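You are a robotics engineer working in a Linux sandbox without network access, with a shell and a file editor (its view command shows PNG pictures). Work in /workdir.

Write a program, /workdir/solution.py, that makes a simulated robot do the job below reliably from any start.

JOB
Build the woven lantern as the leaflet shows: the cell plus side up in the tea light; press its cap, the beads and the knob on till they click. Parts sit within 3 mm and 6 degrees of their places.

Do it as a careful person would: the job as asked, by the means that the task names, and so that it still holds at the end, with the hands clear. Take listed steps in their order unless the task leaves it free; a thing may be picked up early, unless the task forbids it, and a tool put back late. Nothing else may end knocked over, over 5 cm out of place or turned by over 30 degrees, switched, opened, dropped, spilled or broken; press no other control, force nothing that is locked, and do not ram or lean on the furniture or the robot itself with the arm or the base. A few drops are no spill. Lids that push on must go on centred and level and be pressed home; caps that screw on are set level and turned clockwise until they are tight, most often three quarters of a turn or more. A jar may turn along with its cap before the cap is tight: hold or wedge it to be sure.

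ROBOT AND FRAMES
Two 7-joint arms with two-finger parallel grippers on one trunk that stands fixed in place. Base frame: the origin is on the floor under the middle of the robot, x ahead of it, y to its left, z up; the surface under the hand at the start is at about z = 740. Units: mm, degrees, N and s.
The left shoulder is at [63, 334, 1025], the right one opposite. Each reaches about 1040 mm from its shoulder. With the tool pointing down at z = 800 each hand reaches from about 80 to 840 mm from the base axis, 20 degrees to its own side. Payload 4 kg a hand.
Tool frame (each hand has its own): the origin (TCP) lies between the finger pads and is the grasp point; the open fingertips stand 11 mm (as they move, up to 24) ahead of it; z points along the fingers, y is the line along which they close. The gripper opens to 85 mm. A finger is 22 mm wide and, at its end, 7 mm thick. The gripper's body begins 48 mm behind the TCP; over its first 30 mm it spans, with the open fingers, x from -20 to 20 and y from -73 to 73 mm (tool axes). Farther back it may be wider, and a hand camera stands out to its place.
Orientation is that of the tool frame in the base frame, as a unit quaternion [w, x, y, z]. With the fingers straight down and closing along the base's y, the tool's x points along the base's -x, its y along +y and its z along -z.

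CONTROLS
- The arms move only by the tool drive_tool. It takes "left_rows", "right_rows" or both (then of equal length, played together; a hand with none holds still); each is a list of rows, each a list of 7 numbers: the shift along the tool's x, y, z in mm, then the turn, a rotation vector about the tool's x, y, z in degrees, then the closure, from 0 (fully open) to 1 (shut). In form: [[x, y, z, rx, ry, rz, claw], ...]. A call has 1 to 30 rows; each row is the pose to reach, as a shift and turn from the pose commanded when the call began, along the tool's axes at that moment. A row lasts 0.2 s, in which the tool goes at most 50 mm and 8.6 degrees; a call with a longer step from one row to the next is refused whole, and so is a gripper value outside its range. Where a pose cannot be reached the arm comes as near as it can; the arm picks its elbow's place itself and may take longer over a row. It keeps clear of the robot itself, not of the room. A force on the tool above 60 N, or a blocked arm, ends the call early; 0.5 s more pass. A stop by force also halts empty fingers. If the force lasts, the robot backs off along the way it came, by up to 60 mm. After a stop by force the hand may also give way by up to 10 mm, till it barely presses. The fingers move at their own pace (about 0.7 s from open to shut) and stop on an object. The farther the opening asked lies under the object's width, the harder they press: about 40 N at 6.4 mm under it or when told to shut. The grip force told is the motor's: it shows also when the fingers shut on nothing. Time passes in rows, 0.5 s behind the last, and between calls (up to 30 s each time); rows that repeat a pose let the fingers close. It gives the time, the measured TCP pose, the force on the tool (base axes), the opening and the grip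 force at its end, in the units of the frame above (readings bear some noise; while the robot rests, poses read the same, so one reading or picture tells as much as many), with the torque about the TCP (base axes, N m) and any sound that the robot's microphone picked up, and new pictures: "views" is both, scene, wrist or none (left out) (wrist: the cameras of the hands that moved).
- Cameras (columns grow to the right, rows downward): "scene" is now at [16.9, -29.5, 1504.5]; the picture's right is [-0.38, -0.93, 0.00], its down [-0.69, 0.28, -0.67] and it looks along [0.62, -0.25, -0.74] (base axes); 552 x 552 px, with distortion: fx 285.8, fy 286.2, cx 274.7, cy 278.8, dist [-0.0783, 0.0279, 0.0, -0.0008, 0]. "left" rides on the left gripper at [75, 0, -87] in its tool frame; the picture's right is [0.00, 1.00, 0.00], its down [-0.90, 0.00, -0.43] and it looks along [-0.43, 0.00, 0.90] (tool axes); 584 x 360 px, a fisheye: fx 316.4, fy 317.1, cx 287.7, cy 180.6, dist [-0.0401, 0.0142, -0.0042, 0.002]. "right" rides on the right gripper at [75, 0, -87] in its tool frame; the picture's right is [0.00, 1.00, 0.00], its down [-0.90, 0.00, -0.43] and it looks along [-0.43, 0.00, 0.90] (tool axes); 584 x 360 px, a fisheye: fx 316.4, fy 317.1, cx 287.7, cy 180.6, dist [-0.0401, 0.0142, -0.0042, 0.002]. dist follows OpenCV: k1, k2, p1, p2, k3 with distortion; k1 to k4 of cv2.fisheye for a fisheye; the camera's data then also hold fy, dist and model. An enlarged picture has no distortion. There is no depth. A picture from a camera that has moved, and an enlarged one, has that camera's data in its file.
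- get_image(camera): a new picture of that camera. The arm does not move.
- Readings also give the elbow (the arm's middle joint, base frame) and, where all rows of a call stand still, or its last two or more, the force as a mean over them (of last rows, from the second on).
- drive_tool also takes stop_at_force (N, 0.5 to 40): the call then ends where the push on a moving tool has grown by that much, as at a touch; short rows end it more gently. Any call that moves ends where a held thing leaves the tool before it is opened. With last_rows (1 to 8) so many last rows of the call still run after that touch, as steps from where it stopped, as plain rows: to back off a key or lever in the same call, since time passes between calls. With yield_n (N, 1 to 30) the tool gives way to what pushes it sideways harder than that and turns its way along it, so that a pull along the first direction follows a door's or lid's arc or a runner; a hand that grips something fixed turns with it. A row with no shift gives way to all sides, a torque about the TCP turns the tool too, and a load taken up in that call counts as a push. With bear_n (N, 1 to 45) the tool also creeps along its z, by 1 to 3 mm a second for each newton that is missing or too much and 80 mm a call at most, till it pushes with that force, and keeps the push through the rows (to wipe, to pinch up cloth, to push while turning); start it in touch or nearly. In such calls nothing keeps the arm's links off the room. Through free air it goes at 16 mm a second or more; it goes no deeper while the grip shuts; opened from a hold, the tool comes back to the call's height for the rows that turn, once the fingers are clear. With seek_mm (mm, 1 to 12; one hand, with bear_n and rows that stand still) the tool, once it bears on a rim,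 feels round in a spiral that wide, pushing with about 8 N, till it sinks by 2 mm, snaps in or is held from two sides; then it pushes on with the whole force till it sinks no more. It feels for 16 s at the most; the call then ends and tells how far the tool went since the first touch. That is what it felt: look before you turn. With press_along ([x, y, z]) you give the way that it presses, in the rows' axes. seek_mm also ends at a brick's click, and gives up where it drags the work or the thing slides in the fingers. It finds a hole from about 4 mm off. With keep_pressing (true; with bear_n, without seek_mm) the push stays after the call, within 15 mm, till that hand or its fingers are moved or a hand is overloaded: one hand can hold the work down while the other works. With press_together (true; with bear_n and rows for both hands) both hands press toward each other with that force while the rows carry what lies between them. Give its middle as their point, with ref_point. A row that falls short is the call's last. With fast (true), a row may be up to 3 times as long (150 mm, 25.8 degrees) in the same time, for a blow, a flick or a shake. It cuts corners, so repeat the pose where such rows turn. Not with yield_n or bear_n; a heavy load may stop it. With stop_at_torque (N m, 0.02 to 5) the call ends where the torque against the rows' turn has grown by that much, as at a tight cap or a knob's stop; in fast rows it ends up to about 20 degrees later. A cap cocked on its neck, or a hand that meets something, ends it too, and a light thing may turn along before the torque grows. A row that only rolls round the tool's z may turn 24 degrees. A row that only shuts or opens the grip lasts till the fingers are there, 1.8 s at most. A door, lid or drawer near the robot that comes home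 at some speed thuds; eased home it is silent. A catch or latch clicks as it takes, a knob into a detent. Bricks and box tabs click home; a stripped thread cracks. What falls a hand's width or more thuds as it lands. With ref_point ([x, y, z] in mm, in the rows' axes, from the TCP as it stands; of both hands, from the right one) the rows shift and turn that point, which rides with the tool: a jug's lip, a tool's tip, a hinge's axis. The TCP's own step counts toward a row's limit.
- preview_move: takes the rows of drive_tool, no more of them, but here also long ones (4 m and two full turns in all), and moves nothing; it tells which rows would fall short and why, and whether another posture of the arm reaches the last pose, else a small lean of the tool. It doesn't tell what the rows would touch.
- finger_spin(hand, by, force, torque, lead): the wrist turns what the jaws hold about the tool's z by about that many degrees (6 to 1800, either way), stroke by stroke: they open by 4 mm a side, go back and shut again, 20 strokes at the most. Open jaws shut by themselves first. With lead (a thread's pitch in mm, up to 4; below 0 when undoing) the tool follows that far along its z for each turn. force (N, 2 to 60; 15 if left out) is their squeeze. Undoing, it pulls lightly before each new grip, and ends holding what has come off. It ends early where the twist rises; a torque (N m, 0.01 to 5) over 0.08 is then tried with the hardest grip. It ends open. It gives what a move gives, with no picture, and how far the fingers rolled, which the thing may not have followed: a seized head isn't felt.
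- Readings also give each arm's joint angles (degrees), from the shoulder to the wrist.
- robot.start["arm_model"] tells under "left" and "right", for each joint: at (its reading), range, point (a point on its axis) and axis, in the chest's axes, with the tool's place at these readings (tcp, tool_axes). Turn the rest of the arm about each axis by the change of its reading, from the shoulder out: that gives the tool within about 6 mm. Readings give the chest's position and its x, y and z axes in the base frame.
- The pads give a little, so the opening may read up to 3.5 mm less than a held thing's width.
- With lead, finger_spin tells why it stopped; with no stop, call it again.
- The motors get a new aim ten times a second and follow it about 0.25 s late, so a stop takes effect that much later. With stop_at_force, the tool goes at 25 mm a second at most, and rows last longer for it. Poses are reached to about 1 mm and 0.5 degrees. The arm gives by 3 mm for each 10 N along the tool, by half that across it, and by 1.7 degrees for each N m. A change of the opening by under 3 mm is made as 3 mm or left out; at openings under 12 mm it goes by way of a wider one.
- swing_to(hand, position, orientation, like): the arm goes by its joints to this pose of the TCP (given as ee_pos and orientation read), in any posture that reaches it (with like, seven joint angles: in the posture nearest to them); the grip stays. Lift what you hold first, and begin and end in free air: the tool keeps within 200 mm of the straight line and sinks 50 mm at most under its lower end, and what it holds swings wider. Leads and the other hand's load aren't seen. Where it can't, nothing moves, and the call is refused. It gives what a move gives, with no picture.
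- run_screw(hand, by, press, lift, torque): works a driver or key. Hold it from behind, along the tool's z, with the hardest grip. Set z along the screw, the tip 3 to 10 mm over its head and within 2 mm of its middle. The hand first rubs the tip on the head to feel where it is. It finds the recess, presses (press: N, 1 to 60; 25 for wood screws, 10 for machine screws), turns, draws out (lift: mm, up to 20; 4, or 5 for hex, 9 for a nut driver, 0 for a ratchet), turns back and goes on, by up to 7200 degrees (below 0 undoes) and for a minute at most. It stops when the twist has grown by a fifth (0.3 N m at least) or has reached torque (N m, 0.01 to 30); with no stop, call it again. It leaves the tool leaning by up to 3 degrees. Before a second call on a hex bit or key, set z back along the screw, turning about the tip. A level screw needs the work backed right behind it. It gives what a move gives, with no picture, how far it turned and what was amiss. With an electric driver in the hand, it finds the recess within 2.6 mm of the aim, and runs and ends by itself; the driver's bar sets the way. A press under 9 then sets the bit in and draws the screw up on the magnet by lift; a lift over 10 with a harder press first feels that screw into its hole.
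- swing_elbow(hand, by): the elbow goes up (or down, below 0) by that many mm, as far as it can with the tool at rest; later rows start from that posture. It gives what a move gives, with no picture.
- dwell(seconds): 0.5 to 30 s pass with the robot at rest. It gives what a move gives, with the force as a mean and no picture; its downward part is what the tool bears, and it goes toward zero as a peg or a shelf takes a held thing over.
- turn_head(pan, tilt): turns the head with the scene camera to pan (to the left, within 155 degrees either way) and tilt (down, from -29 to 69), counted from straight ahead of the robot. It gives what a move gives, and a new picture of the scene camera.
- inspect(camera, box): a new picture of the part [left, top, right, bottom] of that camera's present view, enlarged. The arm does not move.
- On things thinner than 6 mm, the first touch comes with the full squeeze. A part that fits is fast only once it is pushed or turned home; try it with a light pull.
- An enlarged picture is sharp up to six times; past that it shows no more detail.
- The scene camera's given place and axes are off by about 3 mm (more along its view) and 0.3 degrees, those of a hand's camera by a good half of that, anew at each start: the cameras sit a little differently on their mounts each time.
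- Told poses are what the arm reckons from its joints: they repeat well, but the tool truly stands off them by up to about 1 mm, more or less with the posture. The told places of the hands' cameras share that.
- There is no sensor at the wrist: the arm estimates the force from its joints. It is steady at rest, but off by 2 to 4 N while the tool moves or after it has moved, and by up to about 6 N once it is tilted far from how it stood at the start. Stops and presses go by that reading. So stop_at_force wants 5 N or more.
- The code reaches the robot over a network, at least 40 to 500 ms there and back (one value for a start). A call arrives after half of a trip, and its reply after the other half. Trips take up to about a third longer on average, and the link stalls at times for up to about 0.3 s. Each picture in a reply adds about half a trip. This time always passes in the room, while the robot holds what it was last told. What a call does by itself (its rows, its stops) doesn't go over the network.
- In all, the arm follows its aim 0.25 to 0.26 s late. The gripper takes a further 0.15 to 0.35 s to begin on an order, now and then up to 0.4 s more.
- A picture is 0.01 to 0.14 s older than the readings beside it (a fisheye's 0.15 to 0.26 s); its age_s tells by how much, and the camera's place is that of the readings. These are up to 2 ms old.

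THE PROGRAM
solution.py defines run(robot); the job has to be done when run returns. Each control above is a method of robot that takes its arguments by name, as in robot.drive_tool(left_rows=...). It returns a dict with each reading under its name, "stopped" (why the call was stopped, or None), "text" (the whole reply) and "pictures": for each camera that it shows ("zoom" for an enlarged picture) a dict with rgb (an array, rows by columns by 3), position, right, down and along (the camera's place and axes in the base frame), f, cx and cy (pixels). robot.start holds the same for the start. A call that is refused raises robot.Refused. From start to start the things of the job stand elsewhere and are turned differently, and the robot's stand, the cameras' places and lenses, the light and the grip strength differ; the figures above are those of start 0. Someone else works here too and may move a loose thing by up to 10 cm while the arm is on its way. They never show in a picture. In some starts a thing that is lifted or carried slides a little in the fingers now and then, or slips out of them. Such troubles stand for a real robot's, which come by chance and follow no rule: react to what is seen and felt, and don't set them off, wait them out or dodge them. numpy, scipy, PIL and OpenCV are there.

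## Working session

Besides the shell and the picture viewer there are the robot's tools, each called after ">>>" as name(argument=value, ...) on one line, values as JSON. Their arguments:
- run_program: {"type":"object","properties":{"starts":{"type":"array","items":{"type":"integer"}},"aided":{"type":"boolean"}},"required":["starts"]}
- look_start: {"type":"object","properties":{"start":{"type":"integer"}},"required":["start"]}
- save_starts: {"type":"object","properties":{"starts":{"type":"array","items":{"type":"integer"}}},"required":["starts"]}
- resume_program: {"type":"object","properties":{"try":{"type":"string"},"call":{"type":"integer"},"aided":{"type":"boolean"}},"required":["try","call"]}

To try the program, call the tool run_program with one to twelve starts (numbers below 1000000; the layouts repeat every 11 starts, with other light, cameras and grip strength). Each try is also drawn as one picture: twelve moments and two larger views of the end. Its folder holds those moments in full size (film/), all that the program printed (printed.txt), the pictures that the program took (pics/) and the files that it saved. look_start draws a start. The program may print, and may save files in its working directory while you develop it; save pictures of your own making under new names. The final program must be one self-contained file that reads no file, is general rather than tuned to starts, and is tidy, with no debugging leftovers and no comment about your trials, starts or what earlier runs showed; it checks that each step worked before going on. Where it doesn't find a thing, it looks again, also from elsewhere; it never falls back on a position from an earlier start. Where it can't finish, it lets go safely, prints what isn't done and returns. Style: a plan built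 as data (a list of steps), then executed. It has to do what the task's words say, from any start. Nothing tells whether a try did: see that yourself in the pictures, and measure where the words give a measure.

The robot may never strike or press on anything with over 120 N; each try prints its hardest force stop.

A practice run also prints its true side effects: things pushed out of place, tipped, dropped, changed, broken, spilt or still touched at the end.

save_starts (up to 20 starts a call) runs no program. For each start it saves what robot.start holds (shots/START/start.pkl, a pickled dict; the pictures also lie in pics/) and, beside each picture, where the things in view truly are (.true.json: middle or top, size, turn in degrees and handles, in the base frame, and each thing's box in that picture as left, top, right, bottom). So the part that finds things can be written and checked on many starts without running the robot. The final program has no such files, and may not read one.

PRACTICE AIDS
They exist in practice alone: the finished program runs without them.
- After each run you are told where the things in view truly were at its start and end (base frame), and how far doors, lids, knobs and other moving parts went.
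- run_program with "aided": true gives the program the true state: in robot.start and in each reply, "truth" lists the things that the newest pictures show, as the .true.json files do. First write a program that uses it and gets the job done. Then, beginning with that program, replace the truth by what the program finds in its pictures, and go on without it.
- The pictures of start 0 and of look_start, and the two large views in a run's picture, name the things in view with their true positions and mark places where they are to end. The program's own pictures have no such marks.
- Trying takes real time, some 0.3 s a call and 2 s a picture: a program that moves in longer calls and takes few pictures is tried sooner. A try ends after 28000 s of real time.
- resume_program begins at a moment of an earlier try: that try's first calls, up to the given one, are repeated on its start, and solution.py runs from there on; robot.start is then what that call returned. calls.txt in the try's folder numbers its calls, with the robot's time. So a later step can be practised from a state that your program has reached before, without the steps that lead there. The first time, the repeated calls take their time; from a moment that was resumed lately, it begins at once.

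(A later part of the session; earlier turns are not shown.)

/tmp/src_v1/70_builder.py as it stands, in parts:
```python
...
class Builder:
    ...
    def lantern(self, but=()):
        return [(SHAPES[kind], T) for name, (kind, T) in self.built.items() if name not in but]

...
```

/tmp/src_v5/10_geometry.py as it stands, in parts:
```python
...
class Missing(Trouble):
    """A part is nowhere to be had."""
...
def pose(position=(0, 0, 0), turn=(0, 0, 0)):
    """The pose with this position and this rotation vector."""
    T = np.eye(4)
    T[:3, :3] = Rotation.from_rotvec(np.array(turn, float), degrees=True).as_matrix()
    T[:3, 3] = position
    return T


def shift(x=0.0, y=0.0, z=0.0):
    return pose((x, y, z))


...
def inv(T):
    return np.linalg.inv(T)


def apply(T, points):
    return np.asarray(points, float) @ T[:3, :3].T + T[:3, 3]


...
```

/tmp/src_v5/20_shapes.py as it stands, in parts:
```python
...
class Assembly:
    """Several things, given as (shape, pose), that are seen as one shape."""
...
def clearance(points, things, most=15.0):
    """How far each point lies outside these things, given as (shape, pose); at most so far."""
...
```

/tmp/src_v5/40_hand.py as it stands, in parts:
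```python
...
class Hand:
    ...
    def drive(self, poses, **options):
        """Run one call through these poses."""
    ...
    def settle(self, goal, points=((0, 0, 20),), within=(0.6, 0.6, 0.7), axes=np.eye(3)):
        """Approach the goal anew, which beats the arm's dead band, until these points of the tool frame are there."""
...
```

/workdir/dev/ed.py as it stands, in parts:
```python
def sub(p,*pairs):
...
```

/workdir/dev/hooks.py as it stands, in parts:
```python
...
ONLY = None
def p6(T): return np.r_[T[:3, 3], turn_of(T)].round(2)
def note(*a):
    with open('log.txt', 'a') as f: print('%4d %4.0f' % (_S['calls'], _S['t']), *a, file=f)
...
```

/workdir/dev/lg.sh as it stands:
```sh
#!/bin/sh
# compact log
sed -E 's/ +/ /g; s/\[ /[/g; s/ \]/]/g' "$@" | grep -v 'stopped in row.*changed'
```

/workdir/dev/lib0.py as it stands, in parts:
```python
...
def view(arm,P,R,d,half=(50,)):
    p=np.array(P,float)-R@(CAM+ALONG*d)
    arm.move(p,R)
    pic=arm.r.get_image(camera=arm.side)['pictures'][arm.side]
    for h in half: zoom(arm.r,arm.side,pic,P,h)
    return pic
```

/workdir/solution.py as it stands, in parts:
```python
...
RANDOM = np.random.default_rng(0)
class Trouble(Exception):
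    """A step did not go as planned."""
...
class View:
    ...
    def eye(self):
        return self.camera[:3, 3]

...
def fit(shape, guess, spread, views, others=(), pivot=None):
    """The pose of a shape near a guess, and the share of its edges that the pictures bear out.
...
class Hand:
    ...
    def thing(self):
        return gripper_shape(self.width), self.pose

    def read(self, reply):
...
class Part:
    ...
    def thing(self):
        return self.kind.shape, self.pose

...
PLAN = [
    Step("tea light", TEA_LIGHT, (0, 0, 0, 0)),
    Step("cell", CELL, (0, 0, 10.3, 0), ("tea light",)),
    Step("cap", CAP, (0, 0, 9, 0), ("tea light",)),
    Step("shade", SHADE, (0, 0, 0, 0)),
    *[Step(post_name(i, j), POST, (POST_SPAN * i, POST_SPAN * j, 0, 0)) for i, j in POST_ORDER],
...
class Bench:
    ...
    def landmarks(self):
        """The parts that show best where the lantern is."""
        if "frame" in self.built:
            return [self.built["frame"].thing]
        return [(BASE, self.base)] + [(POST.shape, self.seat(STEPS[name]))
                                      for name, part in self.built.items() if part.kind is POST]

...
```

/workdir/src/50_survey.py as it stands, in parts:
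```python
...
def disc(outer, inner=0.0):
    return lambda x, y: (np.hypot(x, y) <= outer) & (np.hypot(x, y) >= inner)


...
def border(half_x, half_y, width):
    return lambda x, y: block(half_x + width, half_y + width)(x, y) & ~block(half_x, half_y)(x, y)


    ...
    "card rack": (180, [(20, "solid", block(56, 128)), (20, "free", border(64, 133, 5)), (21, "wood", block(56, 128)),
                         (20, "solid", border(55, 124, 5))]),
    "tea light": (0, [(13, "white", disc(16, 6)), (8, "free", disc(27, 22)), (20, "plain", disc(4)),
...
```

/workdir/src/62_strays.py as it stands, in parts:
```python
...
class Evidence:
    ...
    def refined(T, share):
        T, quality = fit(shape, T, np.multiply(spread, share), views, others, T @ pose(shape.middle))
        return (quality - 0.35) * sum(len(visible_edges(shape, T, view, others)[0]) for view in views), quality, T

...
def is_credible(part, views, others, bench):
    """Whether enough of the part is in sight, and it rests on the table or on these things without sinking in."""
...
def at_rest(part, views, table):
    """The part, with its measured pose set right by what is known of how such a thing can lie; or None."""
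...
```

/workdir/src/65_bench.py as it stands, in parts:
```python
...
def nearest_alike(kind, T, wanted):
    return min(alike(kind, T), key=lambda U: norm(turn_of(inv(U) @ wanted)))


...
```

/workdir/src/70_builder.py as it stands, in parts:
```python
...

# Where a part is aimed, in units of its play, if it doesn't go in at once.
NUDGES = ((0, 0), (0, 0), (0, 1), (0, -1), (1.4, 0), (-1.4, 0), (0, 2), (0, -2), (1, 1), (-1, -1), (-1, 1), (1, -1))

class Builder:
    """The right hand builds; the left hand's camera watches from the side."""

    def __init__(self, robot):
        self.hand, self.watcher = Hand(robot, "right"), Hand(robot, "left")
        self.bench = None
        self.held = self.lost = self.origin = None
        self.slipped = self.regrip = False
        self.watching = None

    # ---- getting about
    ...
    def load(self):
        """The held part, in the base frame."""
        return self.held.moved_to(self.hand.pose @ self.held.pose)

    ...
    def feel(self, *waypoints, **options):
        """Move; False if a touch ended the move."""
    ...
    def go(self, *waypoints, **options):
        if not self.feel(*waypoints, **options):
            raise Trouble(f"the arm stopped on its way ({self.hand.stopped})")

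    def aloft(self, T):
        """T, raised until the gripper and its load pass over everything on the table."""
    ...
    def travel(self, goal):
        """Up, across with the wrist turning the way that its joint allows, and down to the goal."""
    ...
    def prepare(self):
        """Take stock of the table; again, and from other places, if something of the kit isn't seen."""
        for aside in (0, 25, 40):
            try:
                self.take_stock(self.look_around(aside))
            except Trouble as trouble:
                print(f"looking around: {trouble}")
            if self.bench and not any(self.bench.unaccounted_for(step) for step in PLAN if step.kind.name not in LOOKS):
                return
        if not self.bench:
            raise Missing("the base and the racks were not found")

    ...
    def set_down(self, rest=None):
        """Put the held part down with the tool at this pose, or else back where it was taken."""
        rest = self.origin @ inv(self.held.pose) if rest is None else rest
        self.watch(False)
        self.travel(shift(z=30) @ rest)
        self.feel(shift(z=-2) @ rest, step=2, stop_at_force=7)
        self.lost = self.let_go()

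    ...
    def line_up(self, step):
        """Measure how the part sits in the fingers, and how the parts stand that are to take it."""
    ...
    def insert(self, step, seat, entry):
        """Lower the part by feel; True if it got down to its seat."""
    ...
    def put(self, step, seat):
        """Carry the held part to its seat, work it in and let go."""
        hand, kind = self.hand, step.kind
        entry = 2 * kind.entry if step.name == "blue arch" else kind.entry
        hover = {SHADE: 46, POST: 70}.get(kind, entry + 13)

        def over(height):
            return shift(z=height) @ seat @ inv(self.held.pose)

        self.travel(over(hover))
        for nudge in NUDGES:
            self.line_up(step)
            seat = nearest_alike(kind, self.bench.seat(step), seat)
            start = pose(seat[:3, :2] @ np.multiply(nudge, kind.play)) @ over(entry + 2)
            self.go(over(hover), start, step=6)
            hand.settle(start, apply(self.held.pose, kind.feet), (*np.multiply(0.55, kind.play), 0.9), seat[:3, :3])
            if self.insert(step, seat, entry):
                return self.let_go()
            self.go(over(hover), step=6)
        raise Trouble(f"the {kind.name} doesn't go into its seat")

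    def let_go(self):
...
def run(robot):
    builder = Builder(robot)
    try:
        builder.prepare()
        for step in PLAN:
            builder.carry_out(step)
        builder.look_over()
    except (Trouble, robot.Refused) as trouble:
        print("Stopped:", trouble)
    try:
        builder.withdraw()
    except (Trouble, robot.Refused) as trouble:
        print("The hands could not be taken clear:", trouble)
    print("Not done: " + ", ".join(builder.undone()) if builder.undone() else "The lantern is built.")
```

```bash
cd /workdir; grep -c seek_mm src/70_builder.py; cat > dev/x_seek.py <<'EOF'

RESUME = ('/workdir/runs/033_start30', 17); ONLY = [17]
def _put(self, step, seat):
    hand, kind = self.hand, step.kind
    over = lambda h: shift(z=h) @ seat @ inv(self.held.pose)
    self.travel(over(20))
    for off in ((0, 0), (1, 0), (-1, 0), (0, 1.3), (0, -0.7), (1, -0.7), (-1.2, 1.2), (0, 0)):
        self.line_up(step)
        seat = nearest_alike(kind, self.bench.seat(step), seat)
        start = pose(seat[:3, :2] @ off) @ over(9)
        self.go(over(20), start, step=6)
        hand.settle(start, apply(self.held.pose, kind.feet), (0.55, 0.3, 0.9), seat[:3, :3])
        clear = self.feel(shift(z=-8) @ hand.aim, step=1.5, stop_at_force=6)
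        note('TRY', off, clear, p6(inv(seat) @ self.load.pose))
        if self.load.pose[2, 3] - seat[2, 3] > 4.5:
            hand.drive([hand.aim] * 2, bear_n=7, seek_mm=2)
            note(' SEEK', p6(inv(seat) @ self.load.pose), hand.force, hand.stopped)
        self.go(shift(z=10) @ hand.pose, over(20), step=4)
    raise Missing('test over')
Builder.put = _put
EOF
dev/build.sh dev/hooks.py dev/x_seek.py
```

```text
0
```

>>> resume_program(try="033_start30", call=451)

```text
start 30: the program ran to its end; ended at 1043 s after 83 calls; force stops 0; side effects: none; picture: runs/034_start30/film.png
truly, at the start (base frame, mm): tea light body middle [722.0, -306.0, 747.0], turned -11.0 degrees; coin cell middle [520.0, -277.0, 756.0], turned -90.0 degrees; paper shade middle [604.0, -234.0, 775.0], turned -80.0 degrees; grooved post middle [718.0, -190.0, 812.0], turned -90.0 degrees; grooved post middle [772.0, -190.0, 812.0], turned -90.0 degrees; grooved post middle [718.0, -244.0, 812.0], turned -90.0 degrees; grooved post middle [772.0, -244.0, 812.0], turned -90.0 degrees; red woven panel middle [617.0, -677.0, 795.0], turned -90.0 degrees; blue woven panel middle [663.0, -677.0, 795.0], turned -90.0 degrees; red woven panel middle [755.0, -677.0, 795.0], turned -90.0 degrees; blue woven panel middle [709.0, -677.0, 795.0], turned -90.0 degrees; top frame middle [777.0, -449.0, 744.0], turned -92.0 degrees; red card arch middle [525.0, -677.0, 774.0], turned -90.0 degrees; blue card arch middle [571.0, -677.0, 778.0], turned -90.0 degrees; flame cap middle [513.0, -361.0, 755.0], turned -149.0 degrees; gold bead middle [408.0, -323.0, 749.0], turned -42.0 degrees
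truly, at the end (base frame, mm): tea light body middle [625.0, -468.0, 773.0], turned 78.0 degrees; coin cell middle [626.0, -468.0, 778.0], turned -75.0 degrees; paper shade middle [625.0, -468.0, 801.0], turned -19.0 degrees; grooved post middle [579.0, -514.0, 820.0], turned -89.0 degrees; grooved post middle [579.0, -422.0, 820.0], turned -88.0 degrees; grooved post middle [671.0, -514.0, 820.0], turned -89.0 degrees; grooved post middle [671.0, -422.0, 820.0], turned -88.0 degrees; red woven panel middle [672.0, -468.0, 816.0], turned -90.0 degrees; blue woven panel middle [625.0, -514.0, 816.0], turned 0.0 degrees; red woven panel middle [579.0, -467.0, 816.0], turned -90.0 degrees; blue woven panel middle [625.0, -421.0, 816.0], turned 0.0 degrees; top frame middle [625.0, -468.0, 872.0], turned -90.0 degrees; red card arch middle [491.0, -678.0, 754.0], turned -90.0 degrees; blue card arch middle [571.0, -677.0, 778.0], turned -90.0 degrees; flame cap middle [625.0, -468.0, 790.0], turned -148.0 degrees; gold bead middle [671.0, -422.0, 885.0], turned -40.0 degrees
Stopped: test over
Not done: red arch, blue arch, knob
```

```bash
cd /workdir; dev/lg.sh runs/034_start30/log.txt | grep -v "changed by" | cut -c1-220; tail -9 runs/034_start30/moves.txt | cut -c1-170
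```

```text
 451 0 STEP red arch
 451 0 hold [526.7 -679.2 751.65 0. 0. 90.] yaw 90 tilt 0 roll 0 cost 1.5 w 3 [0. 0. 44.]
 456 845 look [525.56 -677.67 752.08 -0.03 -0.03 90.18] 0.87
 459 851 gripped 3.1 26.6 [-0.6 0.8 0.3] [0.03 0.46 -0.06]
 464 858 lantern [-0.08 0.01 0.08] 0.93 [0.22 -0.53 -0.44 0.03 0.02 0.02] 0.93
 464 858 held change [-0.01 0.88 0.35 -0.09 -0.18 0.02] 0.79 w 2.7
 470 868 unsettled [[-0.38, 0.02, 0.45], [-0.38, -0.54, 0.14]]
 471 870 TRY (0, 0) False [-0.84 0.01 6.9 0.28 0.09 0.09]
 472 887 > the right tool went since the first touch: [0.5, 0.1, -2.3]
 472 887 SEEK [-1.28 0.09 4.7 0.17 -0.26 0.09] [-3. 0.5 5.5] None
 475 889 lantern [-0.07 0.03 -0.06] 0.92 [0.21 0.05 0.21 -0. -0. 0.03] 0.9
 475 889 held change [-0.6 -0.01 -0.04 0.05 3.66 -0.26] 0.89 w 2.7
 477 894 TRY (1, 0) True [0.79 0.24 0.8 -0.01 0.2 0.07]
 480 896 lantern [-0.5 0.2 -0.04] 0.93 [0.08 -0.11 -0.16 -0.01 0. 0.03] 0.91
 480 896 held change [0.18 -0.09 -0.1 0.06 0.22 -0.11] 0.9 w 2.7
 485 905 TRY (-1, 0) True [-0.88 0.09 0.5 -0.08 -0.04 0.1]
 488 907 lantern [0.76 -0.08 0.06] 0.92 [-0.09 -0.17 -0.08 0.01 -0.03 0.02] 0.92
 488 907 held change [-0.08 0.08 0.26 -0.01 -0.14 0.] 0.88 w 2.7
 490 911 TRY (0, 1.3) False [-0.11 1.28 7.05 -0.18 -0.18 0.03]
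 491 929 > the right tool went since the first touch: [-0.3, -0.6, -1.5]
 491 929 SEEK [-0.63 1.91 5.23 0.01 0.4 1.42] [-1.4 2.1 5.8] None
 494 930 lantern [0.02 -0.32 0.08] 0.87 [0.08 0.08 0.16 -0. -0.01 0.02] 0.9
 494 930 held change [0.14 0.01 -0.4 0.16 1.51 0.01] 0.87 w 3.1
 496 935 TRY (0, -0.7) False [-0.41 -0.29 7.48 0.01 0.07 -0.17]
 497 952 > the right tool went since the first touch: [-0.2, 0.0, -3.2]
 497 952 SEEK [-0.2 -0.8 4.28 -0.02 -0.05 0.51] [1.9 1.9 6.] None
 500 954 lantern [-1.89 0.29 -0.04] 0.93 [0.07 0.08 0.01 -0. -0.01 0.01] 0.9
 500 954 held change [-0.06 -0.26 -0.13 0.15 -4.02 0.03] 0.84 w 2.7
 503 960 TRY (1, -0.7) False [0.08 -0.95 6.83 0.09 0.64 0.41]
 504 977 > the right tool went since the first touch: [0.5, -0.1, -2.4]
 504 977 SEEK [-2.15 -0.53 4.53 0.2 0.75 1.55] [-4.4 1.1 7.9] None
 507 979 lantern [0.98 0.44 -0.15] 0.93 [0.27 0.01 0.1 0. -0.01 0.01] 0.9
 507 979 held change [-1.04 -0.07 -0.21 0.05 3.32 0.12] 0.9 w 3.1
 513 989 unsettled [[-0.23, 0.07, 0.33], [-0.23, -0.49, 0.24]]
 514 991 TRY (-1.2, 1.2) False [-0.61 1.6 7.29 0.16 -0.06 0.22]
 515 1008 > the right tool went since the first touch: [-0.8, 1.1, 0.0]
 515 1008 SEEK [-0.36 0.7 7.18 0.19 0.29 -0.7] [0.7 -0.8 6.4] None
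 518 1010 lantern [0.23 -0.15 0.37] 0.92 [-0.2 0.07 -0.04 -0.01 -0.01 0.02] 0.9
 518 1010 held change [0.56 0.27 0.2 -0.16 -0.6 -0.01] 0.92 w 2.7
 524 1020 unsettled [[-0.04, 0.67, -0.04], [-0.04, 0.44, 0.1]]
 525 1022 TRY (0, 0) True [0.54 -0.23 0.93 -0.14 -0.09 -0.15]
 530 1035 > stopped in row 11 (right hand): the force on the tool change
526 r 7 [-0.97, 0.04, -18.83, -0.1, 0.06, -0.09, 1.0] {} [627.4, -467.0, 954.9] [-0.5, 0.9, -0.9] 2.7 [-16.3, 44.8, -7.2, 56.5, 6.0, 82.6, 10.8]
527 l 11 [193.41, 139.6, -170.1, -21.18, 38.22, -55.29, 0.0] {} [363.6, 213.7, 1085.4] [-1.6, -0.4, 0.4] 85.3 [-45.7, 25.9, -95.9, 95.6, 25.6, 87.4, 127.9]
528 r 14 [-104.48, 211.73, -19.49, 5.81, -0.21, 90.19, 1.0] {} [526.8, -679.8, 981.9] [0.1, 1.3, 1.2] 2.7 [-32.7, 42.5, 12.7, 56.1, -11.0, 84.7, -46.0]
529 r 7 [8.61, -0.11, 140.03, -0.02, -0.15, 0.08, 1.0] {} [526.7, -679.6, 841.1] [-1.5, 1.4, 1.3] 2.7 [-32.6, 49.5, 11.8, 69.2, -12.9, 65.1, -43.5]
530 r 17 [2.09, 0.02, 31.84, 0.04, 0.05, 0.05, 1.0] {'stop_at_force': 7} [527.0, -679.5, 827.8] [-0.6, -0.1, 1.1] 2.7 [-32.7, 50.5, 11.7, 69.8, -13.1, 63.6, -43.2]
531 r 3 [0.0, 0.0, 0.0, 0.0, -0.0, 0.0, 0.85] {} [527.0, -679.5, 827.8] [-0.6, -0.2, 0.6] 12.8 [-32.7, 50.5, 11.7, 69.8, -13.1, 63.6, -43.2]
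532 r 5 [-2.13, 0.0, -31.91, 0.0, -0.0, 0.0, 0.85] {} [527.2, -679.7, 859.8] [-0.1, 0.2, -0.2] 12.8 [-32.6, 48.3, 12.1, 67.9, -12.7, 67.6, -43.8]
533 r 16 [-255.06, 87.35, -148.03, -2.8, 3.18, -89.79, 0.85] {} [439.5, -434.6, 1023.5] [-0.4, -0.4, 1.0] 12.8 [-22.3, 13.4, -8.6, 95.6, 2.2, 71.0, 13.2]
534 r 2 [0.08, 0.24, -0.52, 0.09, -0.09, -0.05, 0.85] {} [439.5, -434.6, 1023.5] [-0.4, -0.4, 1.1] 12.8 [-22.3, 13.4, -8.5, 95.6, 2.2, 71.0, 13.1]
```

```bash
cd /workdir; cat > /tmp/e1.py <<'EOF'
import sys; sys.path.insert(0,'dev')
from ed import sub
sub('src/70_builder.py',
('# Where a part is aimed','\n\nclass Builder'),
'''# Where a part is aimed if it doesn't go in at once: along x and y in units of its play, and a turn in degrees.
NUDGES = ((0, 0, 0), (0, 0, 0), (1.4, 0, 0), (0, 1, 0), (0, -1, 0), (-1.4, 0, 0), (0, 0, 0.5), (0, 0, -0.5),
          (0, 2, 0), (0, -2, 0), (1, 1, 0.3), (-1, -1, 0.3), (-1, 1, -0.3), (1, -1, -0.3))
''',
('        def over(height):','            self.go(over(hover), start, step=6)'),
'''        def over(height, x=0, y=0, turn=0):
            return seat @ pose((x * kind.play[0], y * kind.play[1], height), (0, 0, turn)) @ inv(self.held.pose)

        self.travel(over(hover))
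        for nudge in NUDGES:
            self.line_up(step)
            seat = nearest_alike(kind, self.bench.seat(step), seat)
            start = over(entry + 2, *nudge)
''',
'''        self.feel(shift(z=-2) @ rest, step=2, stop_at_force=7)
''','''        for aside in (0, 0.7, -0.7, 1.4, -1.4, 0):
            self.go(shift(z=22) @ rest @ shift(y=aside), step=4)
            self.feel(shift(z=-2) @ rest @ shift(y=aside), step=2, stop_at_force=7)
            if self.hand.pose[2, 3] < rest[2, 3] + 6:
                break
''')
EOF
python3 /tmp/e1.py
cat > src/00_header.py <<'EOF'
"""Builds the woven lantern.

PLAN lists the leaflet's steps. For each of them the right hand finds the part in its camera's pictures, picks it up,
measures how it sits in the fingers, lowers it into its seat by feel, presses it until it clicks if it is one that
does, and looks whether it sits right. The left hand only lends its camera for a second view. A part that has been
moved or has fallen is searched for, stood up if need be, and fitted anew.
"""

EOF
cat > dev/final.sh <<'EOF'
#!/bin/sh
cd /workdir; cat src/[0-9]*.py | grep -v '#DEV$' | python3 -c "
import sys,re
s=sys.stdin.read()
s=re.sub(r'\n+(# -{20,})',r'\n\n\n\1',s)
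sys.stdout.write(s)" > solution.py; python3 -m py_compile solution.py
EOF
chmod +x dev/final.sh; dev/final.sh; wc -l solution.py; grep -nE "note\(|show\(|checkpoint|devread|_S\[|p6\(" solution.py; awk 'length>120{print FILENAME":"FNR": "$0}' src/*.py | grep -v '#DEV$'; python3 -m pyflakes solution.py 2>&1 | head
```

```text
1989 solution.py
src/20_shapes.py:113:         return np.any([shape.hides(apply(inv(T), points), apply(inv(T), eye), margin) for shape, T in self.things], axis=0)
src/50_survey.py:58:     "cell": (0, [(19, "plain", disc(10)), (4, "wood", disc(17, 14)), (4, "free", disc(26, 21)), (4, "solid", disc(17))]),
src/62_strays.py:85:     places = evidence.origin + evidence.CELL * RANDOM.choice(cells, count) - turns.apply(RANDOM.choice(probes[:70], count))
src/62_strays.py:126:     _, quality, T = max(tries[:1] + [refined(T, share) for _, _, T in tries[:3] for share in (1, 0.4)], key=lambda t: t[0])
src/62_strays.py:135:     borne = height < 25 or clearance(points, [thing for thing in others if thing[0] not in dict(bench.bounds)]).min() < 4
src/70_builder.py:176:         return at_rest(part, views, bench.table) if quality > least and is_credible(part, views, others, bench) else None
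src/70_builder.py:285:         if not self.feel(free, *([] if part.stands else [self.aloft(free)]), step=5, stop_at_force=9 if part.stands else 14):
src/70_builder.py:314:         error, agreed = fit(Assembly(bench.landmarks()), np.eye(4), (2, 2, 2, 0.15, 0.15, 0.15), views[1:], others, middle)
src/70_builder.py:336:         T, quality = max((fit(*self.load.thing, (slide, 0.3, slide, firm, slide * (firm > 0), firm), views, others, pads)
src/70_builder.py:415:             self.feel(shift(z=-3 - part.kind.guided - part.kind.push / 3) @ hand.aim, step=2, stop_at_force=part.kind.push)
src/70_builder.py:429:         U, loosely = fit(kind.shape, shift(z=high / 2) @ seat, (1, 1, high / 3, 4 * lean, 4 * lean, turn), views, others)
python3.13: No module named pyflakes
```

```bash
cd /workdir; cat > /tmp/e1.py <<'EOF'
import sys; sys.path.insert(0,'dev')
from ed import sub
sub('src/20_shapes.py','''margin) for shape, T in self.things], axis=0)''','''margin)
                       for shape, T in self.things], axis=0)''')
sub('src/50_survey.py','''(4, "free", disc(26, 21)), (4, "solid", disc(17))]),''','''(4, "free", disc(26, 21)),
                 (4, "solid", disc(17))]),''',
'''                         (20, "solid", border(55, 124, 5))''','''                        (20, "solid", border(55, 124, 5))''')
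sub('src/62_strays.py',
'''RANDOM.choice(cells, count) - turns.apply(RANDOM.choice(probes[:70], count))''','''RANDOM.choice(cells, count)
    places -= turns.apply(RANDOM.choice(probes[:70], count))''',
'''    _, quality, T = max(tries[:1] + [refined(T, share) for _, _, T in tries[:3] for share in (1, 0.4)], key=lambda t: t[0])
''','''    tries += [refined(T, share) for _, _, T in tries[:3] for share in (1, 0.4)]
    _, quality, T = max(tries, key=lambda t: t[0])
''',
'''    borne = height < 25 or clearance(points, [thing for thing in others if thing[0] not in dict(bench.bounds)]).min() < 4
''','''    supports = [thing for thing in others if thing[0] not in dict(bench.bounds)]
    borne = height < 25 or clearance(points, supports).min() < 4
''')
sub('src/70_builder.py',
'''        return at_rest(part, views, bench.table) if quality > least and is_credible(part, views, others, bench) else None
''','''        seen = quality > least and is_credible(part, views, others, bench)
        return at_rest(part, views, bench.table) if seen else None
''',
'''        if not self.feel(free, *([] if part.stands else [self.aloft(free)]), step=5, stop_at_force=9 if part.stands else 14):
            if "force" in str(hand.stopped):
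                self.lost = self.let_go()
                raise Trouble(f"the {kind.name} is stuck")
''','''        way, pull = ([free], 9) if part.stands else ([free, self.aloft(free)], 14)
        if not self.feel(*way, step=5, stop_at_force=pull) and "force" in str(hand.stopped):
            self.lost = self.let_go()
            raise Trouble(f"the {kind.name} is stuck")
''',
'''        error, agreed = fit(Assembly(bench.landmarks()), np.eye(4), (2, 2, 2, 0.15, 0.15, 0.15), views[1:], others, middle)
''','''        error, agreed = fit(Assembly(bench.landmarks()), np.eye(4), (2, 2, 2, 0.15, 0.15, 0.15), views[1:], others,
                            middle)
''',
'''        T, quality = max((fit(*self.load.thing, (slide, 0.3, slide, firm, slide * (firm > 0), firm), views, others, pads)
                          for slide in (1.5, 5)), key=lambda found: found[1])
''','''        spreads = [(slide, 0.3, slide, firm, slide * (firm > 0), firm) for slide in (1.5, 5)]
        T, quality = max((fit(*self.load.thing, spread, views, others, pads) for spread in spreads),
                         key=lambda found: found[1])
''',
'''            self.feel(shift(z=-3 - part.kind.guided - part.kind.push / 3) @ hand.aim, step=2, stop_at_force=part.kind.push)
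''','''            stroke = 3 + part.kind.guided + part.kind.push / 3
            self.feel(shift(z=-stroke) @ hand.aim, step=2, stop_at_force=part.kind.push)
''',
'''        U, loosely = fit(kind.shape, shift(z=high / 2) @ seat, (1, 1, high / 3, 4 * lean, 4 * lean, turn), views, others)
''','''        halfway = shift(z=high / 2) @ seat
        U, loosely = fit(kind.shape, halfway, (1, 1, high / 3, 4 * lean, 4 * lean, turn), views, others)
''',
'''            except Trouble as trouble:
                print(f"{step.name}: {trouble}")''','''            except (Trouble, self.hand.robot.Refused) as trouble:
                print(f"{step.name}: {trouble}")''',
'''    except (Trouble, robot.Refused) as trouble:
        print("Stopped:", trouble)''','''    except Exception as trouble:
        import traceback; note('STOPPED', traceback.format_exc())  #DEV
        print("Stopped:", trouble)''')
EOF
python3 /tmp/e1.py; dev/final.sh; awk 'length>120' solution.py; tail -60 solution.py
```

```text
        seat = None if self.regrip else choose_seat(self.hand, bench, step, self.held)[1]
        if seat is None:
            return self.set_down(choose_rest(self.hand, bench, self.held))
        self.regrip = step.kind.name in LOOKS
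        self.make_fast(step, self.put(step, seat).pose)

    def carry_out(self, step):
        for _ in range(9):
            try:
                self.attempt(step)
            except Missing:
                raise
            except (Trouble, self.hand.robot.Refused) as trouble:
                print(f"{step.name}: {trouble}")
            if step.name in self.bench.built:
                return
        raise Trouble(f"the {step.name} could not be fitted")

    # ---- finishing

    def look_over(self):
        """See that pressing the knob on has left the lantern's upper parts in their places."""
        bench = self.bench
        steps = [step for step in PLAN if step.place[2] >= POST_HEIGHT]
        self.hand.opening = WIDEST
        self.travel(self.aloft(looking_at(apply(bench.base, (0, 0, DECK + 20)), 240, 215)))
        views = self.both_views(np.vstack([bench.built[step.name].corners for step in steps]))
        self.see_lantern(views, self.gripper())
        for step, seat in [(step, bench.seat(step)) for step in steps]:
            turn = 0 if step.kind.is_ball else 0.6
            T, quality = fit(step.kind.shape, seat, (1, 1, 1, turn, turn, turn), views,
                             self.gripper() + bench.lantern([step.name]))
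            if quality < 0.4 or norm((T - seat)[:3, 3]) > 3 or norm(turn_of(inv(seat) @ T)) > 6:
                del bench.built[step.name]

    def withdraw(self):
        """Put back what is still in the fingers, and take both hands away from the lantern."""
        if self.held:
            self.set_down()
        self.watch(False)
        self.travel(tool(self.hand.shoulder + (380, -100, 0)))

    def undone(self):
        return [step.name for step in PLAN if not self.bench or step.name not in self.bench.built]


def run(robot):
    builder = Builder(robot)
    try:
        builder.prepare()
        for step in PLAN:
            builder.carry_out(step)
        builder.look_over()
    except Exception as trouble:
        print("Stopped:", trouble)
    try:
        builder.withdraw()
    except (Trouble, robot.Refused) as trouble:
        print("The hands could not be taken clear:", trouble)
    print("Not done: " + ", ".join(builder.undone()) if builder.undone() else "The lantern is built.")
```

>>> run_program(starts=[37,38,39,45,48,49,50])

```text
start 37: the program ran to its end; ended at 988 s after 531 calls; force stops 0; side effects: none; picture: runs/035_start37/film.png
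truly, at the start (base frame, mm): tea light body middle [578.0, -257.0, 747.0], turned 85.0 degrees; coin cell middle [520.0, -227.0, 756.0], turned -90.0 degrees; paper shade middle [723.0, -254.0, 775.0], turned 70.0 degrees; grooved post middle [718.0, -140.0, 812.0], turned -90.0 degrees; grooved post middle [772.0, -140.0, 812.0], turned -90.0 degrees; grooved post middle [718.0, -194.0, 812.0], turned -90.0 degrees; grooved post middle [772.0, -194.0, 812.0], turned -90.0 degrees; red woven panel middle [617.0, -627.0, 795.0], turned -90.0 degrees; blue woven panel middle [663.0, -627.0, 795.0], turned -90.0 degrees; red woven panel middle [755.0, -627.0, 795.0], turned -90.0 degrees; blue woven panel middle [709.0, -627.0, 795.0], turned -90.0 degrees; top frame middle [771.0, -367.0, 744.0], turned -86.0 degrees; red card arch middle [525.0, -627.0, 774.0], turned -90.0 degrees; blue card arch middle [571.0, -627.0, 778.0], turned -90.0 degrees; flame cap middle [421.0, -413.0, 755.0], turned -121.0 degrees; gold bead middle [738.0, -96.0, 749.0], turned 79.0 degrees
truly, at the end (base frame, mm): tea light body middle [626.0, -418.0, 773.0], turned 84.0 degrees; coin cell middle [627.0, -418.0, 778.0], turned -90.0 degrees; paper shade middle [626.0, -417.0, 801.0], turned 10.0 degrees; grooved post middle [580.0, -463.0, 820.0], turned -90.0 degrees; grooved post middle [580.0, -371.0, 820.0], turned -180.0 degrees; grooved post middle [672.0, -464.0, 820.0], turned 0.0 degrees; grooved post middle [672.0, -372.0, 820.0], turned -90.0 degrees; red woven panel middle [672.0, -418.0, 816.0], turned -90.0 degrees; blue woven panel middle [626.0, -463.0, 816.0], turned 0.0 degrees; red woven panel middle [580.0, -418.0, 816.0], turned -90.0 degrees; blue woven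 panel middle [626.0, -371.0, 816.0], turned 0.0 degrees; top frame middle [625.0, -418.0, 872.0], turned -90.0 degrees; red card arch middle [626.0, -417.0, 898.0], turned 0.0 degrees; blue card arch middle [626.0, -417.0, 902.0], turned -90.0 degrees; flame cap middle [626.0, -418.0, 790.0], turned -121.0 degrees; gold bead middle [580.0, -463.0, 885.0], turned -176.0 degrees
The lantern is built.

start 38: the program ran to its end; ended at 972 s after 587 calls; force stops 0; side effects: none; picture: runs/035_start38/film.png
truly, at the start (base frame, mm): tea light body middle [702.0, -305.0, 747.0], turned 15.0 degrees; coin cell middle [520.0, -227.0, 756.0], turned -90.0 degrees; paper shade middle [343.0, -356.0, 775.0], turned 143.0 degrees; grooved post middle [718.0, -141.0, 812.0], turned -90.0 degrees; grooved post middle [772.0, -141.0, 812.0], turned -90.0 degrees; grooved post middle [718.0, -195.0, 812.0], turned -90.0 degrees; grooved post middle [772.0, -195.0, 812.0], turned -90.0 degrees; red woven panel middle [616.0, -627.0, 795.0], turned -90.0 degrees; blue woven panel middle [662.0, -628.0, 795.0], turned -90.0 degrees; red woven panel middle [754.0, -627.0, 795.0], turned -90.0 degrees; blue woven panel middle [708.0, -627.0, 795.0], turned -90.0 degrees; top frame middle [775.0, -404.0, 744.0], turned -87.0 degrees; red card arch middle [525.0, -627.0, 774.0], turned -90.0 degrees; blue card arch middle [571.0, -627.0, 778.0], turned -90.0 degrees; flame cap middle [493.0, -292.0, 755.0], turned 167.0 degrees; gold bead middle [486.0, -509.0, 749.0], turned -125.0 degrees
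truly, at the end (base frame, mm): tea light body middle [625.0, -417.0, 773.0], turned 16.0 degrees; coin cell middle [626.0, -417.0, 778.0], turned -90.0 degrees; paper shade middle [625.0, -417.0, 801.0], turned 143.0 degrees; grooved post middle [579.0, -463.0, 820.0], turned -90.0 degrees; grooved post middle [579.0, -371.0, 820.0], turned -180.0 degrees; grooved post middle [671.0, -463.0, 820.0], turned -90.0 degrees; grooved post middle [671.0, -371.0, 820.0], turned 90.0 degrees; red woven panel middle [671.0, -417.0, 816.0], turned -90.0 degrees; blue woven panel middle [625.0, -463.0, 816.0], turned 0.0 degrees; red woven panel middle [579.0, -417.0, 816.0], turned -90.0 degrees; blue woven panel middle [625.0, -371.0, 816.0], turned 0.0 degrees; top frame middle [625.0, -417.0, 872.0], turned -90.0 degrees; red card arch middle [625.0, -417.0, 898.0], turned 0.0 degrees; blue card arch middle [626.0, -416.0, 903.0], turned -90.0 degrees; flame cap middle [625.0, -417.0, 790.0], turned 168.0 degrees; gold bead middle [579.0, -371.0, 885.0], turned -124.0 degrees
red arch: the arch is not seen in its seat
The lantern is built.

start 39: the program ran to its end; ended at 922 s after 526 calls; force stops 0; side effects: none; picture: runs/035_start39/film.png
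truly, at the start (base frame, mm): tea light body middle [445.0, -270.0, 747.0], turned 99.0 degrees; coin cell middle [520.0, -227.0, 756.0], turned -90.0 degrees; paper shade middle [641.0, -211.0, 775.0], turned -64.0 degrees; grooved post middle [718.0, -141.0, 812.0], turned -90.0 degrees; grooved post middle [772.0, -141.0, 812.0], turned -90.0 degrees; grooved post middle [718.0, -195.0, 812.0], turned -90.0 degrees; grooved post middle [772.0, -195.0, 812.0], turned -90.0 degrees; red woven panel middle [616.0, -627.0, 795.0], turned -90.0 degrees; blue woven panel middle [662.0, -628.0, 795.0], turned -90.0 degrees; red woven panel middle [754.0, -627.0, 795.0], turned -90.0 degrees; blue woven panel middle [708.0, -627.0, 795.0], turned -90.0 degrees; top frame middle [774.0, -412.0, 744.0], turned -84.0 degrees; red card arch middle [525.0, -627.0, 774.0], turned -90.0 degrees; blue card arch middle [571.0, -627.0, 778.0], turned -90.0 degrees; flame cap middle [669.0, -294.0, 755.0], turned -122.0 degrees; gold bead middle [487.0, -476.0, 749.0], turned -14.0 degrees
truly, at the end (base frame, mm): tea light body middle [626.0, -418.0, 773.0], turned 104.0 degrees; coin cell middle [626.0, -418.0, 778.0], turned -75.0 degrees; paper shade middle [626.0, -418.0, 801.0], turned -109.0 degrees; grooved post middle [580.0, -464.0, 820.0], turned -90.0 degrees; grooved post middle [580.0, -372.0, 820.0], turned -180.0 degrees; grooved post middle [672.0, -464.0, 820.0], turned -90.0 degrees; grooved post middle [672.0, -372.0, 820.0], turned -90.0 degrees; red woven panel middle [672.0, -417.0, 816.0], turned -90.0 degrees; blue woven panel middle [626.0, -464.0, 816.0], turned 0.0 degrees; red woven panel middle [580.0, -418.0, 816.0], turned -90.0 degrees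; blue woven panel middle [626.0, -372.0, 816.0], turned 0.0 degrees; top frame middle [626.0, -418.0, 872.0], turned -90.0 degrees; red card arch middle [626.0, -417.0, 898.0], turned 0.0 degrees; blue card arch middle [626.0, -417.0, 903.0], turned -90.0 degrees; flame cap middle [626.0, -418.0, 790.0], turned -93.0 degrees; gold bead middle [580.0, -464.0, 885.0], turned 23.0 degrees
The lantern is built.

start 45: the program ran to its end; ended at 894 s after 537 calls; force stops 0; side effects: none; picture: runs/035_start45/film.png
truly, at the start (base frame, mm): tea light body middle [383.0, -488.0, 747.0], turned 124.0 degrees; coin cell middle [520.0, -277.0, 756.0], turned -90.0 degrees; paper shade middle [638.0, -217.0, 775.0], turned 109.0 degrees; grooved post middle [718.0, -191.0, 812.0], turned -90.0 degrees; grooved post middle [772.0, -191.0, 812.0], turned -90.0 degrees; grooved post middle [718.0, -245.0, 812.0], turned -90.0 degrees; grooved post middle [772.0, -245.0, 812.0], turned -90.0 degrees; red woven panel middle [616.0, -677.0, 795.0], turned -90.0 degrees; blue woven panel middle [662.0, -678.0, 795.0], turned -90.0 degrees; red woven panel middle [754.0, -677.0, 795.0], turned -90.0 degrees; blue woven panel middle [708.0, -677.0, 795.0], turned -90.0 degrees; top frame middle [772.0, -465.0, 744.0], turned -87.0 degrees; red card arch middle [525.0, -677.0, 774.0], turned -90.0 degrees; blue card arch middle [571.0, -677.0, 778.0], turned -90.0 degrees; flame cap middle [457.0, -297.0, 755.0], turned 105.0 degrees; gold bead middle [603.0, -326.0, 749.0], turned -35.0 degrees
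truly, at the end (base frame, mm): tea light body middle [626.0, -467.0, 773.0], turned 125.0 degrees; coin cell middle [626.0, -468.0, 778.0], turned -89.0 degrees; paper shade middle [625.0, -467.0, 801.0], turned 153.0 degrees; grooved post middle [580.0, -513.0, 820.0], turned -90.0 degrees; grooved post middle [580.0, -421.0, 820.0], turned -90.0 degrees; grooved post middle [672.0, -513.0, 820.0], turned -90.0 degrees; grooved post middle [672.0, -421.0, 820.0], turned -90.0 degrees; red woven panel middle [672.0, -467.0, 816.0], turned -90.0 degrees; blue woven panel middle [626.0, -513.0, 816.0], turned 0.0 degrees; red woven panel middle [580.0, -467.0, 816.0], turned -90.0 degrees; blue woven panel middle [626.0, -421.0, 816.0], turned 0.0 degrees; top frame middle [626.0, -467.0, 872.0], turned -90.0 degrees; red card arch middle [626.0, -467.0, 898.0], turned 0.0 degrees; blue card arch middle [626.0, -467.0, 903.0], turned -90.0 degrees; flame cap middle [626.0, -467.0, 790.0], turned 102.0 degrees; gold bead middle [672.0, -513.0, 885.0], turned -35.0 degrees
The lantern is built.

start 48: the program ran to its end; ended at 862 s after 515 calls; force stops 0; side effects: none; picture: runs/035_start48/film.png
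truly, at the start (base frame, mm): tea light body middle [578.0, -258.0, 747.0], turned 85.0 degrees; coin cell middle [520.0, -227.0, 756.0], turned -90.0 degrees; paper shade middle [723.0, -254.0, 775.0], turned 70.0 degrees; grooved post middle [718.0, -141.0, 812.0], turned -90.0 degrees; grooved post middle [772.0, -141.0, 812.0], turned -90.0 degrees; grooved post middle [718.0, -195.0, 812.0], turned -90.0 degrees; grooved post middle [772.0, -195.0, 812.0], turned -90.0 degrees; red woven panel middle [616.0, -627.0, 795.0], turned -90.0 degrees; blue woven panel middle [662.0, -628.0, 795.0], turned -90.0 degrees; red woven panel middle [754.0, -627.0, 795.0], turned -90.0 degrees; blue woven panel middle [708.0, -627.0, 795.0], turned -90.0 degrees; top frame middle [771.0, -367.0, 744.0], turned -86.0 degrees; red card arch middle [525.0, -627.0, 774.0], turned -90.0 degrees; blue card arch middle [571.0, -627.0, 778.0], turned -90.0 degrees; flame cap middle [421.0, -413.0, 755.0], turned -121.0 degrees; gold bead middle [738.0, -96.0, 749.0], turned 79.0 degrees
truly, at the end (base frame, mm): tea light body middle [625.0, -418.0, 773.0], turned 86.0 degrees; coin cell middle [625.0, -417.0, 778.0], turned -88.0 degrees; paper shade middle [626.0, -417.0, 801.0], turned 9.0 degrees; grooved post middle [579.0, -463.0, 820.0], turned -91.0 degrees; grooved post middle [580.0, -371.0, 820.0], turned 180.0 degrees; grooved post middle [671.0, -464.0, 820.0], turned 0.0 degrees; grooved post middle [672.0, -372.0, 820.0], turned -90.0 degrees; red woven panel middle [671.0, -418.0, 816.0], turned -91.0 degrees; blue woven panel middle [626.0, -464.0, 816.0], turned 0.0 degrees; red woven panel middle [580.0, -417.0, 816.0], turned 90.0 degrees; blue woven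 panel middle [626.0, -372.0, 816.0], turned 0.0 degrees; top frame middle [625.0, -417.0, 872.0], turned -90.0 degrees; red card arch middle [626.0, -417.0, 898.0], turned 0.0 degrees; blue card arch middle [625.0, -417.0, 903.0], turned -90.0 degrees; flame cap middle [625.0, -418.0, 790.0], turned -122.0 degrees; gold bead middle [671.0, -464.0, 885.0], turned -25.0 degrees
The lantern is built.

start 49: the program ran to its end; ended at 933 s after 524 calls; force stops 0; side effects: none; picture: runs/035_start49/film.png
truly, at the start (base frame, mm): tea light body middle [702.0, -305.0, 747.0], turned 15.0 degrees; coin cell middle [520.0, -227.0, 756.0], turned -90.0 degrees; paper shade middle [343.0, -356.0, 775.0], turned 143.0 degrees; grooved post middle [718.0, -141.0, 812.0], turned -90.0 degrees; grooved post middle [772.0, -141.0, 812.0], turned -90.0 degrees; grooved post middle [718.0, -195.0, 812.0], turned -90.0 degrees; grooved post middle [772.0, -195.0, 812.0], turned -90.0 degrees; red woven panel middle [616.0, -627.0, 795.0], turned -90.0 degrees; blue woven panel middle [662.0, -628.0, 795.0], turned -90.0 degrees; red woven panel middle [754.0, -627.0, 795.0], turned -90.0 degrees; blue woven panel middle [708.0, -627.0, 795.0], turned -90.0 degrees; top frame middle [775.0, -404.0, 744.0], turned -87.0 degrees; red card arch middle [525.0, -627.0, 774.0], turned -90.0 degrees; blue card arch middle [571.0, -627.0, 778.0], turned -90.0 degrees; flame cap middle [493.0, -292.0, 755.0], turned 167.0 degrees; gold bead middle [486.0, -509.0, 749.0], turned -125.0 degrees
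truly, at the end (base frame, mm): coin cell middle [626.0, -417.0, 778.0], turned -90.0 degrees; paper shade middle [626.0, -418.0, 801.0], turned 143.0 degrees; grooved post middle [580.0, -463.0, 820.0], turned -90.0 degrees; grooved post middle [580.0, -371.0, 820.0], turned -180.0 degrees; grooved post middle [672.0, -464.0, 820.0], turned -90.0 degrees; grooved post middle [672.0, -371.0, 820.0], turned -90.0 degrees; red woven panel middle [672.0, -418.0, 816.0], turned -90.0 degrees; blue woven panel middle [626.0, -464.0, 816.0], turned 0.0 degrees; red woven panel middle [580.0, -418.0, 816.0], turned -90.0 degrees; blue woven panel middle [626.0, -371.0, 816.0], turned 0.0 degrees; top frame middle [626.0, -417.0, 872.0], turned -90.0 degrees; red card arch middle [626.0, -417.0, 898.0], turned 0.0 degrees; blue card arch middle [626.0, -417.0, 903.0], turned -90.0 degrees; flame cap middle [626.0, -417.0, 790.0], turned 152.0 degrees; gold bead middle [672.0, -371.0, 885.0], turned -124.0 degrees; gold bead middle [580.0, -463.0, 885.0], turned 22.0 degrees
The lantern is built.

start 50: the program ran to its end; ended at 941 s after 561 calls; force stops 0; side effects: none; picture: runs/035_start50/film.png
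truly, at the start (base frame, mm): tea light body middle [445.0, -270.0, 747.0], turned 99.0 degrees; coin cell middle [520.0, -227.0, 756.0], turned -90.0 degrees; paper shade middle [641.0, -211.0, 775.0], turned -64.0 degrees; grooved post middle [718.0, -140.0, 812.0], turned -90.0 degrees; grooved post middle [772.0, -140.0, 812.0], turned -90.0 degrees; grooved post middle [718.0, -194.0, 812.0], turned -90.0 degrees; grooved post middle [772.0, -194.0, 812.0], turned -90.0 degrees; red woven panel middle [617.0, -627.0, 795.0], turned -90.0 degrees; blue woven panel middle [663.0, -627.0, 795.0], turned -90.0 degrees; red woven panel middle [755.0, -627.0, 795.0], turned -90.0 degrees; blue woven panel middle [709.0, -627.0, 795.0], turned -90.0 degrees; top frame middle [774.0, -411.0, 744.0], turned -84.0 degrees; red card arch middle [525.0, -627.0, 774.0], turned -90.0 degrees; blue card arch middle [571.0, -627.0, 778.0], turned -90.0 degrees; flame cap middle [669.0, -294.0, 755.0], turned -122.0 degrees; gold bead middle [487.0, -476.0, 749.0], turned -14.0 degrees
truly, at the end (base frame, mm): tea light body middle [626.0, -418.0, 773.0], turned 106.0 degrees; coin cell middle [627.0, -418.0, 778.0], turned -74.0 degrees; paper shade middle [626.0, -418.0, 801.0], turned -19.0 degrees; grooved post middle [580.0, -464.0, 820.0], turned -90.0 degrees; grooved post middle [580.0, -372.0, 820.0], turned -180.0 degrees; grooved post middle [672.0, -464.0, 820.0], turned -90.0 degrees; grooved post middle [672.0, -372.0, 820.0], turned -90.0 degrees; red woven panel middle [672.0, -418.0, 816.0], turned -90.0 degrees; blue woven panel middle [626.0, -464.0, 816.0], turned 0.0 degrees; red woven panel middle [580.0, -418.0, 816.0], turned 90.0 degrees;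 blue woven panel middle [626.0, -372.0, 816.0], turned 0.0 degrees; top frame middle [626.0, -417.0, 872.0], turned -90.0 degrees; red card arch middle [627.0, -418.0, 898.0], turned 0.0 degrees; blue card arch middle [627.0, -417.0, 903.0], turned -90.0 degrees; flame cap middle [626.0, -418.0, 790.0], turned -92.0 degrees; gold bead middle [580.0, -464.0, 885.0], turned 23.0 degrees
frame: the frame has slipped out of the fingers
The lantern is built.
```

```bash
cd /workdir; cp solution.py dev/good_v1.py; cp -r src /tmp/src_v6; ls runs/035_start38/film; ls runs/035_start38/pics/*.png | sed 's/.*\///' | sort -n | tail -52 | tr '\n' ' '; ls -d runs/00[1-6]* | tr '\n' ' '; ls runs/006_start3/pics | tr '\n' ' '
```

```text
00_0s.png
01_41s.png
02_84s.png
03_110s.png
04_158s.png
05_222s.png
06_305s.png
07_429s.png
08_593s.png
09_692s.png
10_834s.png
11_972s.png
447_zoom.png 450_zoom.png 458_zoom.png 459_zoom.png 470_zoom.png 471_zoom.png 474_zoom.png 476_zoom.png 484_zoom.png 485_zoom.png 490_zoom.png 491_zoom.png 497_zoom.png 498_zoom.png 505_zoom.png 506_zoom.png 511_right.png 513_right.png 515_right.png 517_right.png 519_right.png 521_right.png 523_right.png 525_right.png 527_right.png 531_zoom.png 534_zoom.png 538_zoom.png 541_zoom.png 544_zoom.png 547_zoom.png 558_zoom.png 559_zoom.png 566_zoom.png 567_zoom.png 574_zoom.png 575_zoom.png 586_zoom.png 587_zoom.png 590_zoom.png 592_zoom.png 599_zoom.png 600_zoom.png 607_zoom.png 608_zoom.png 612_zoom.png 620_zoom.png 621_zoom.png 633_zoom.png 634_zoom.png 637_zoom.png 638_zoom.png runs/002_start0 runs/003_start0 runs/004_start0 runs/005_start0 runs/006_start11 runs/006_start12 runs/006_start13 runs/006_start14 runs/006_start15 runs/006_start16 runs/006_start17 runs/006_start18 runs/006_start19 runs/006_start20 runs/006_start21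 runs/006_start5 ls: cannot access 'runs/006_start3/pics': No such file or directory
```

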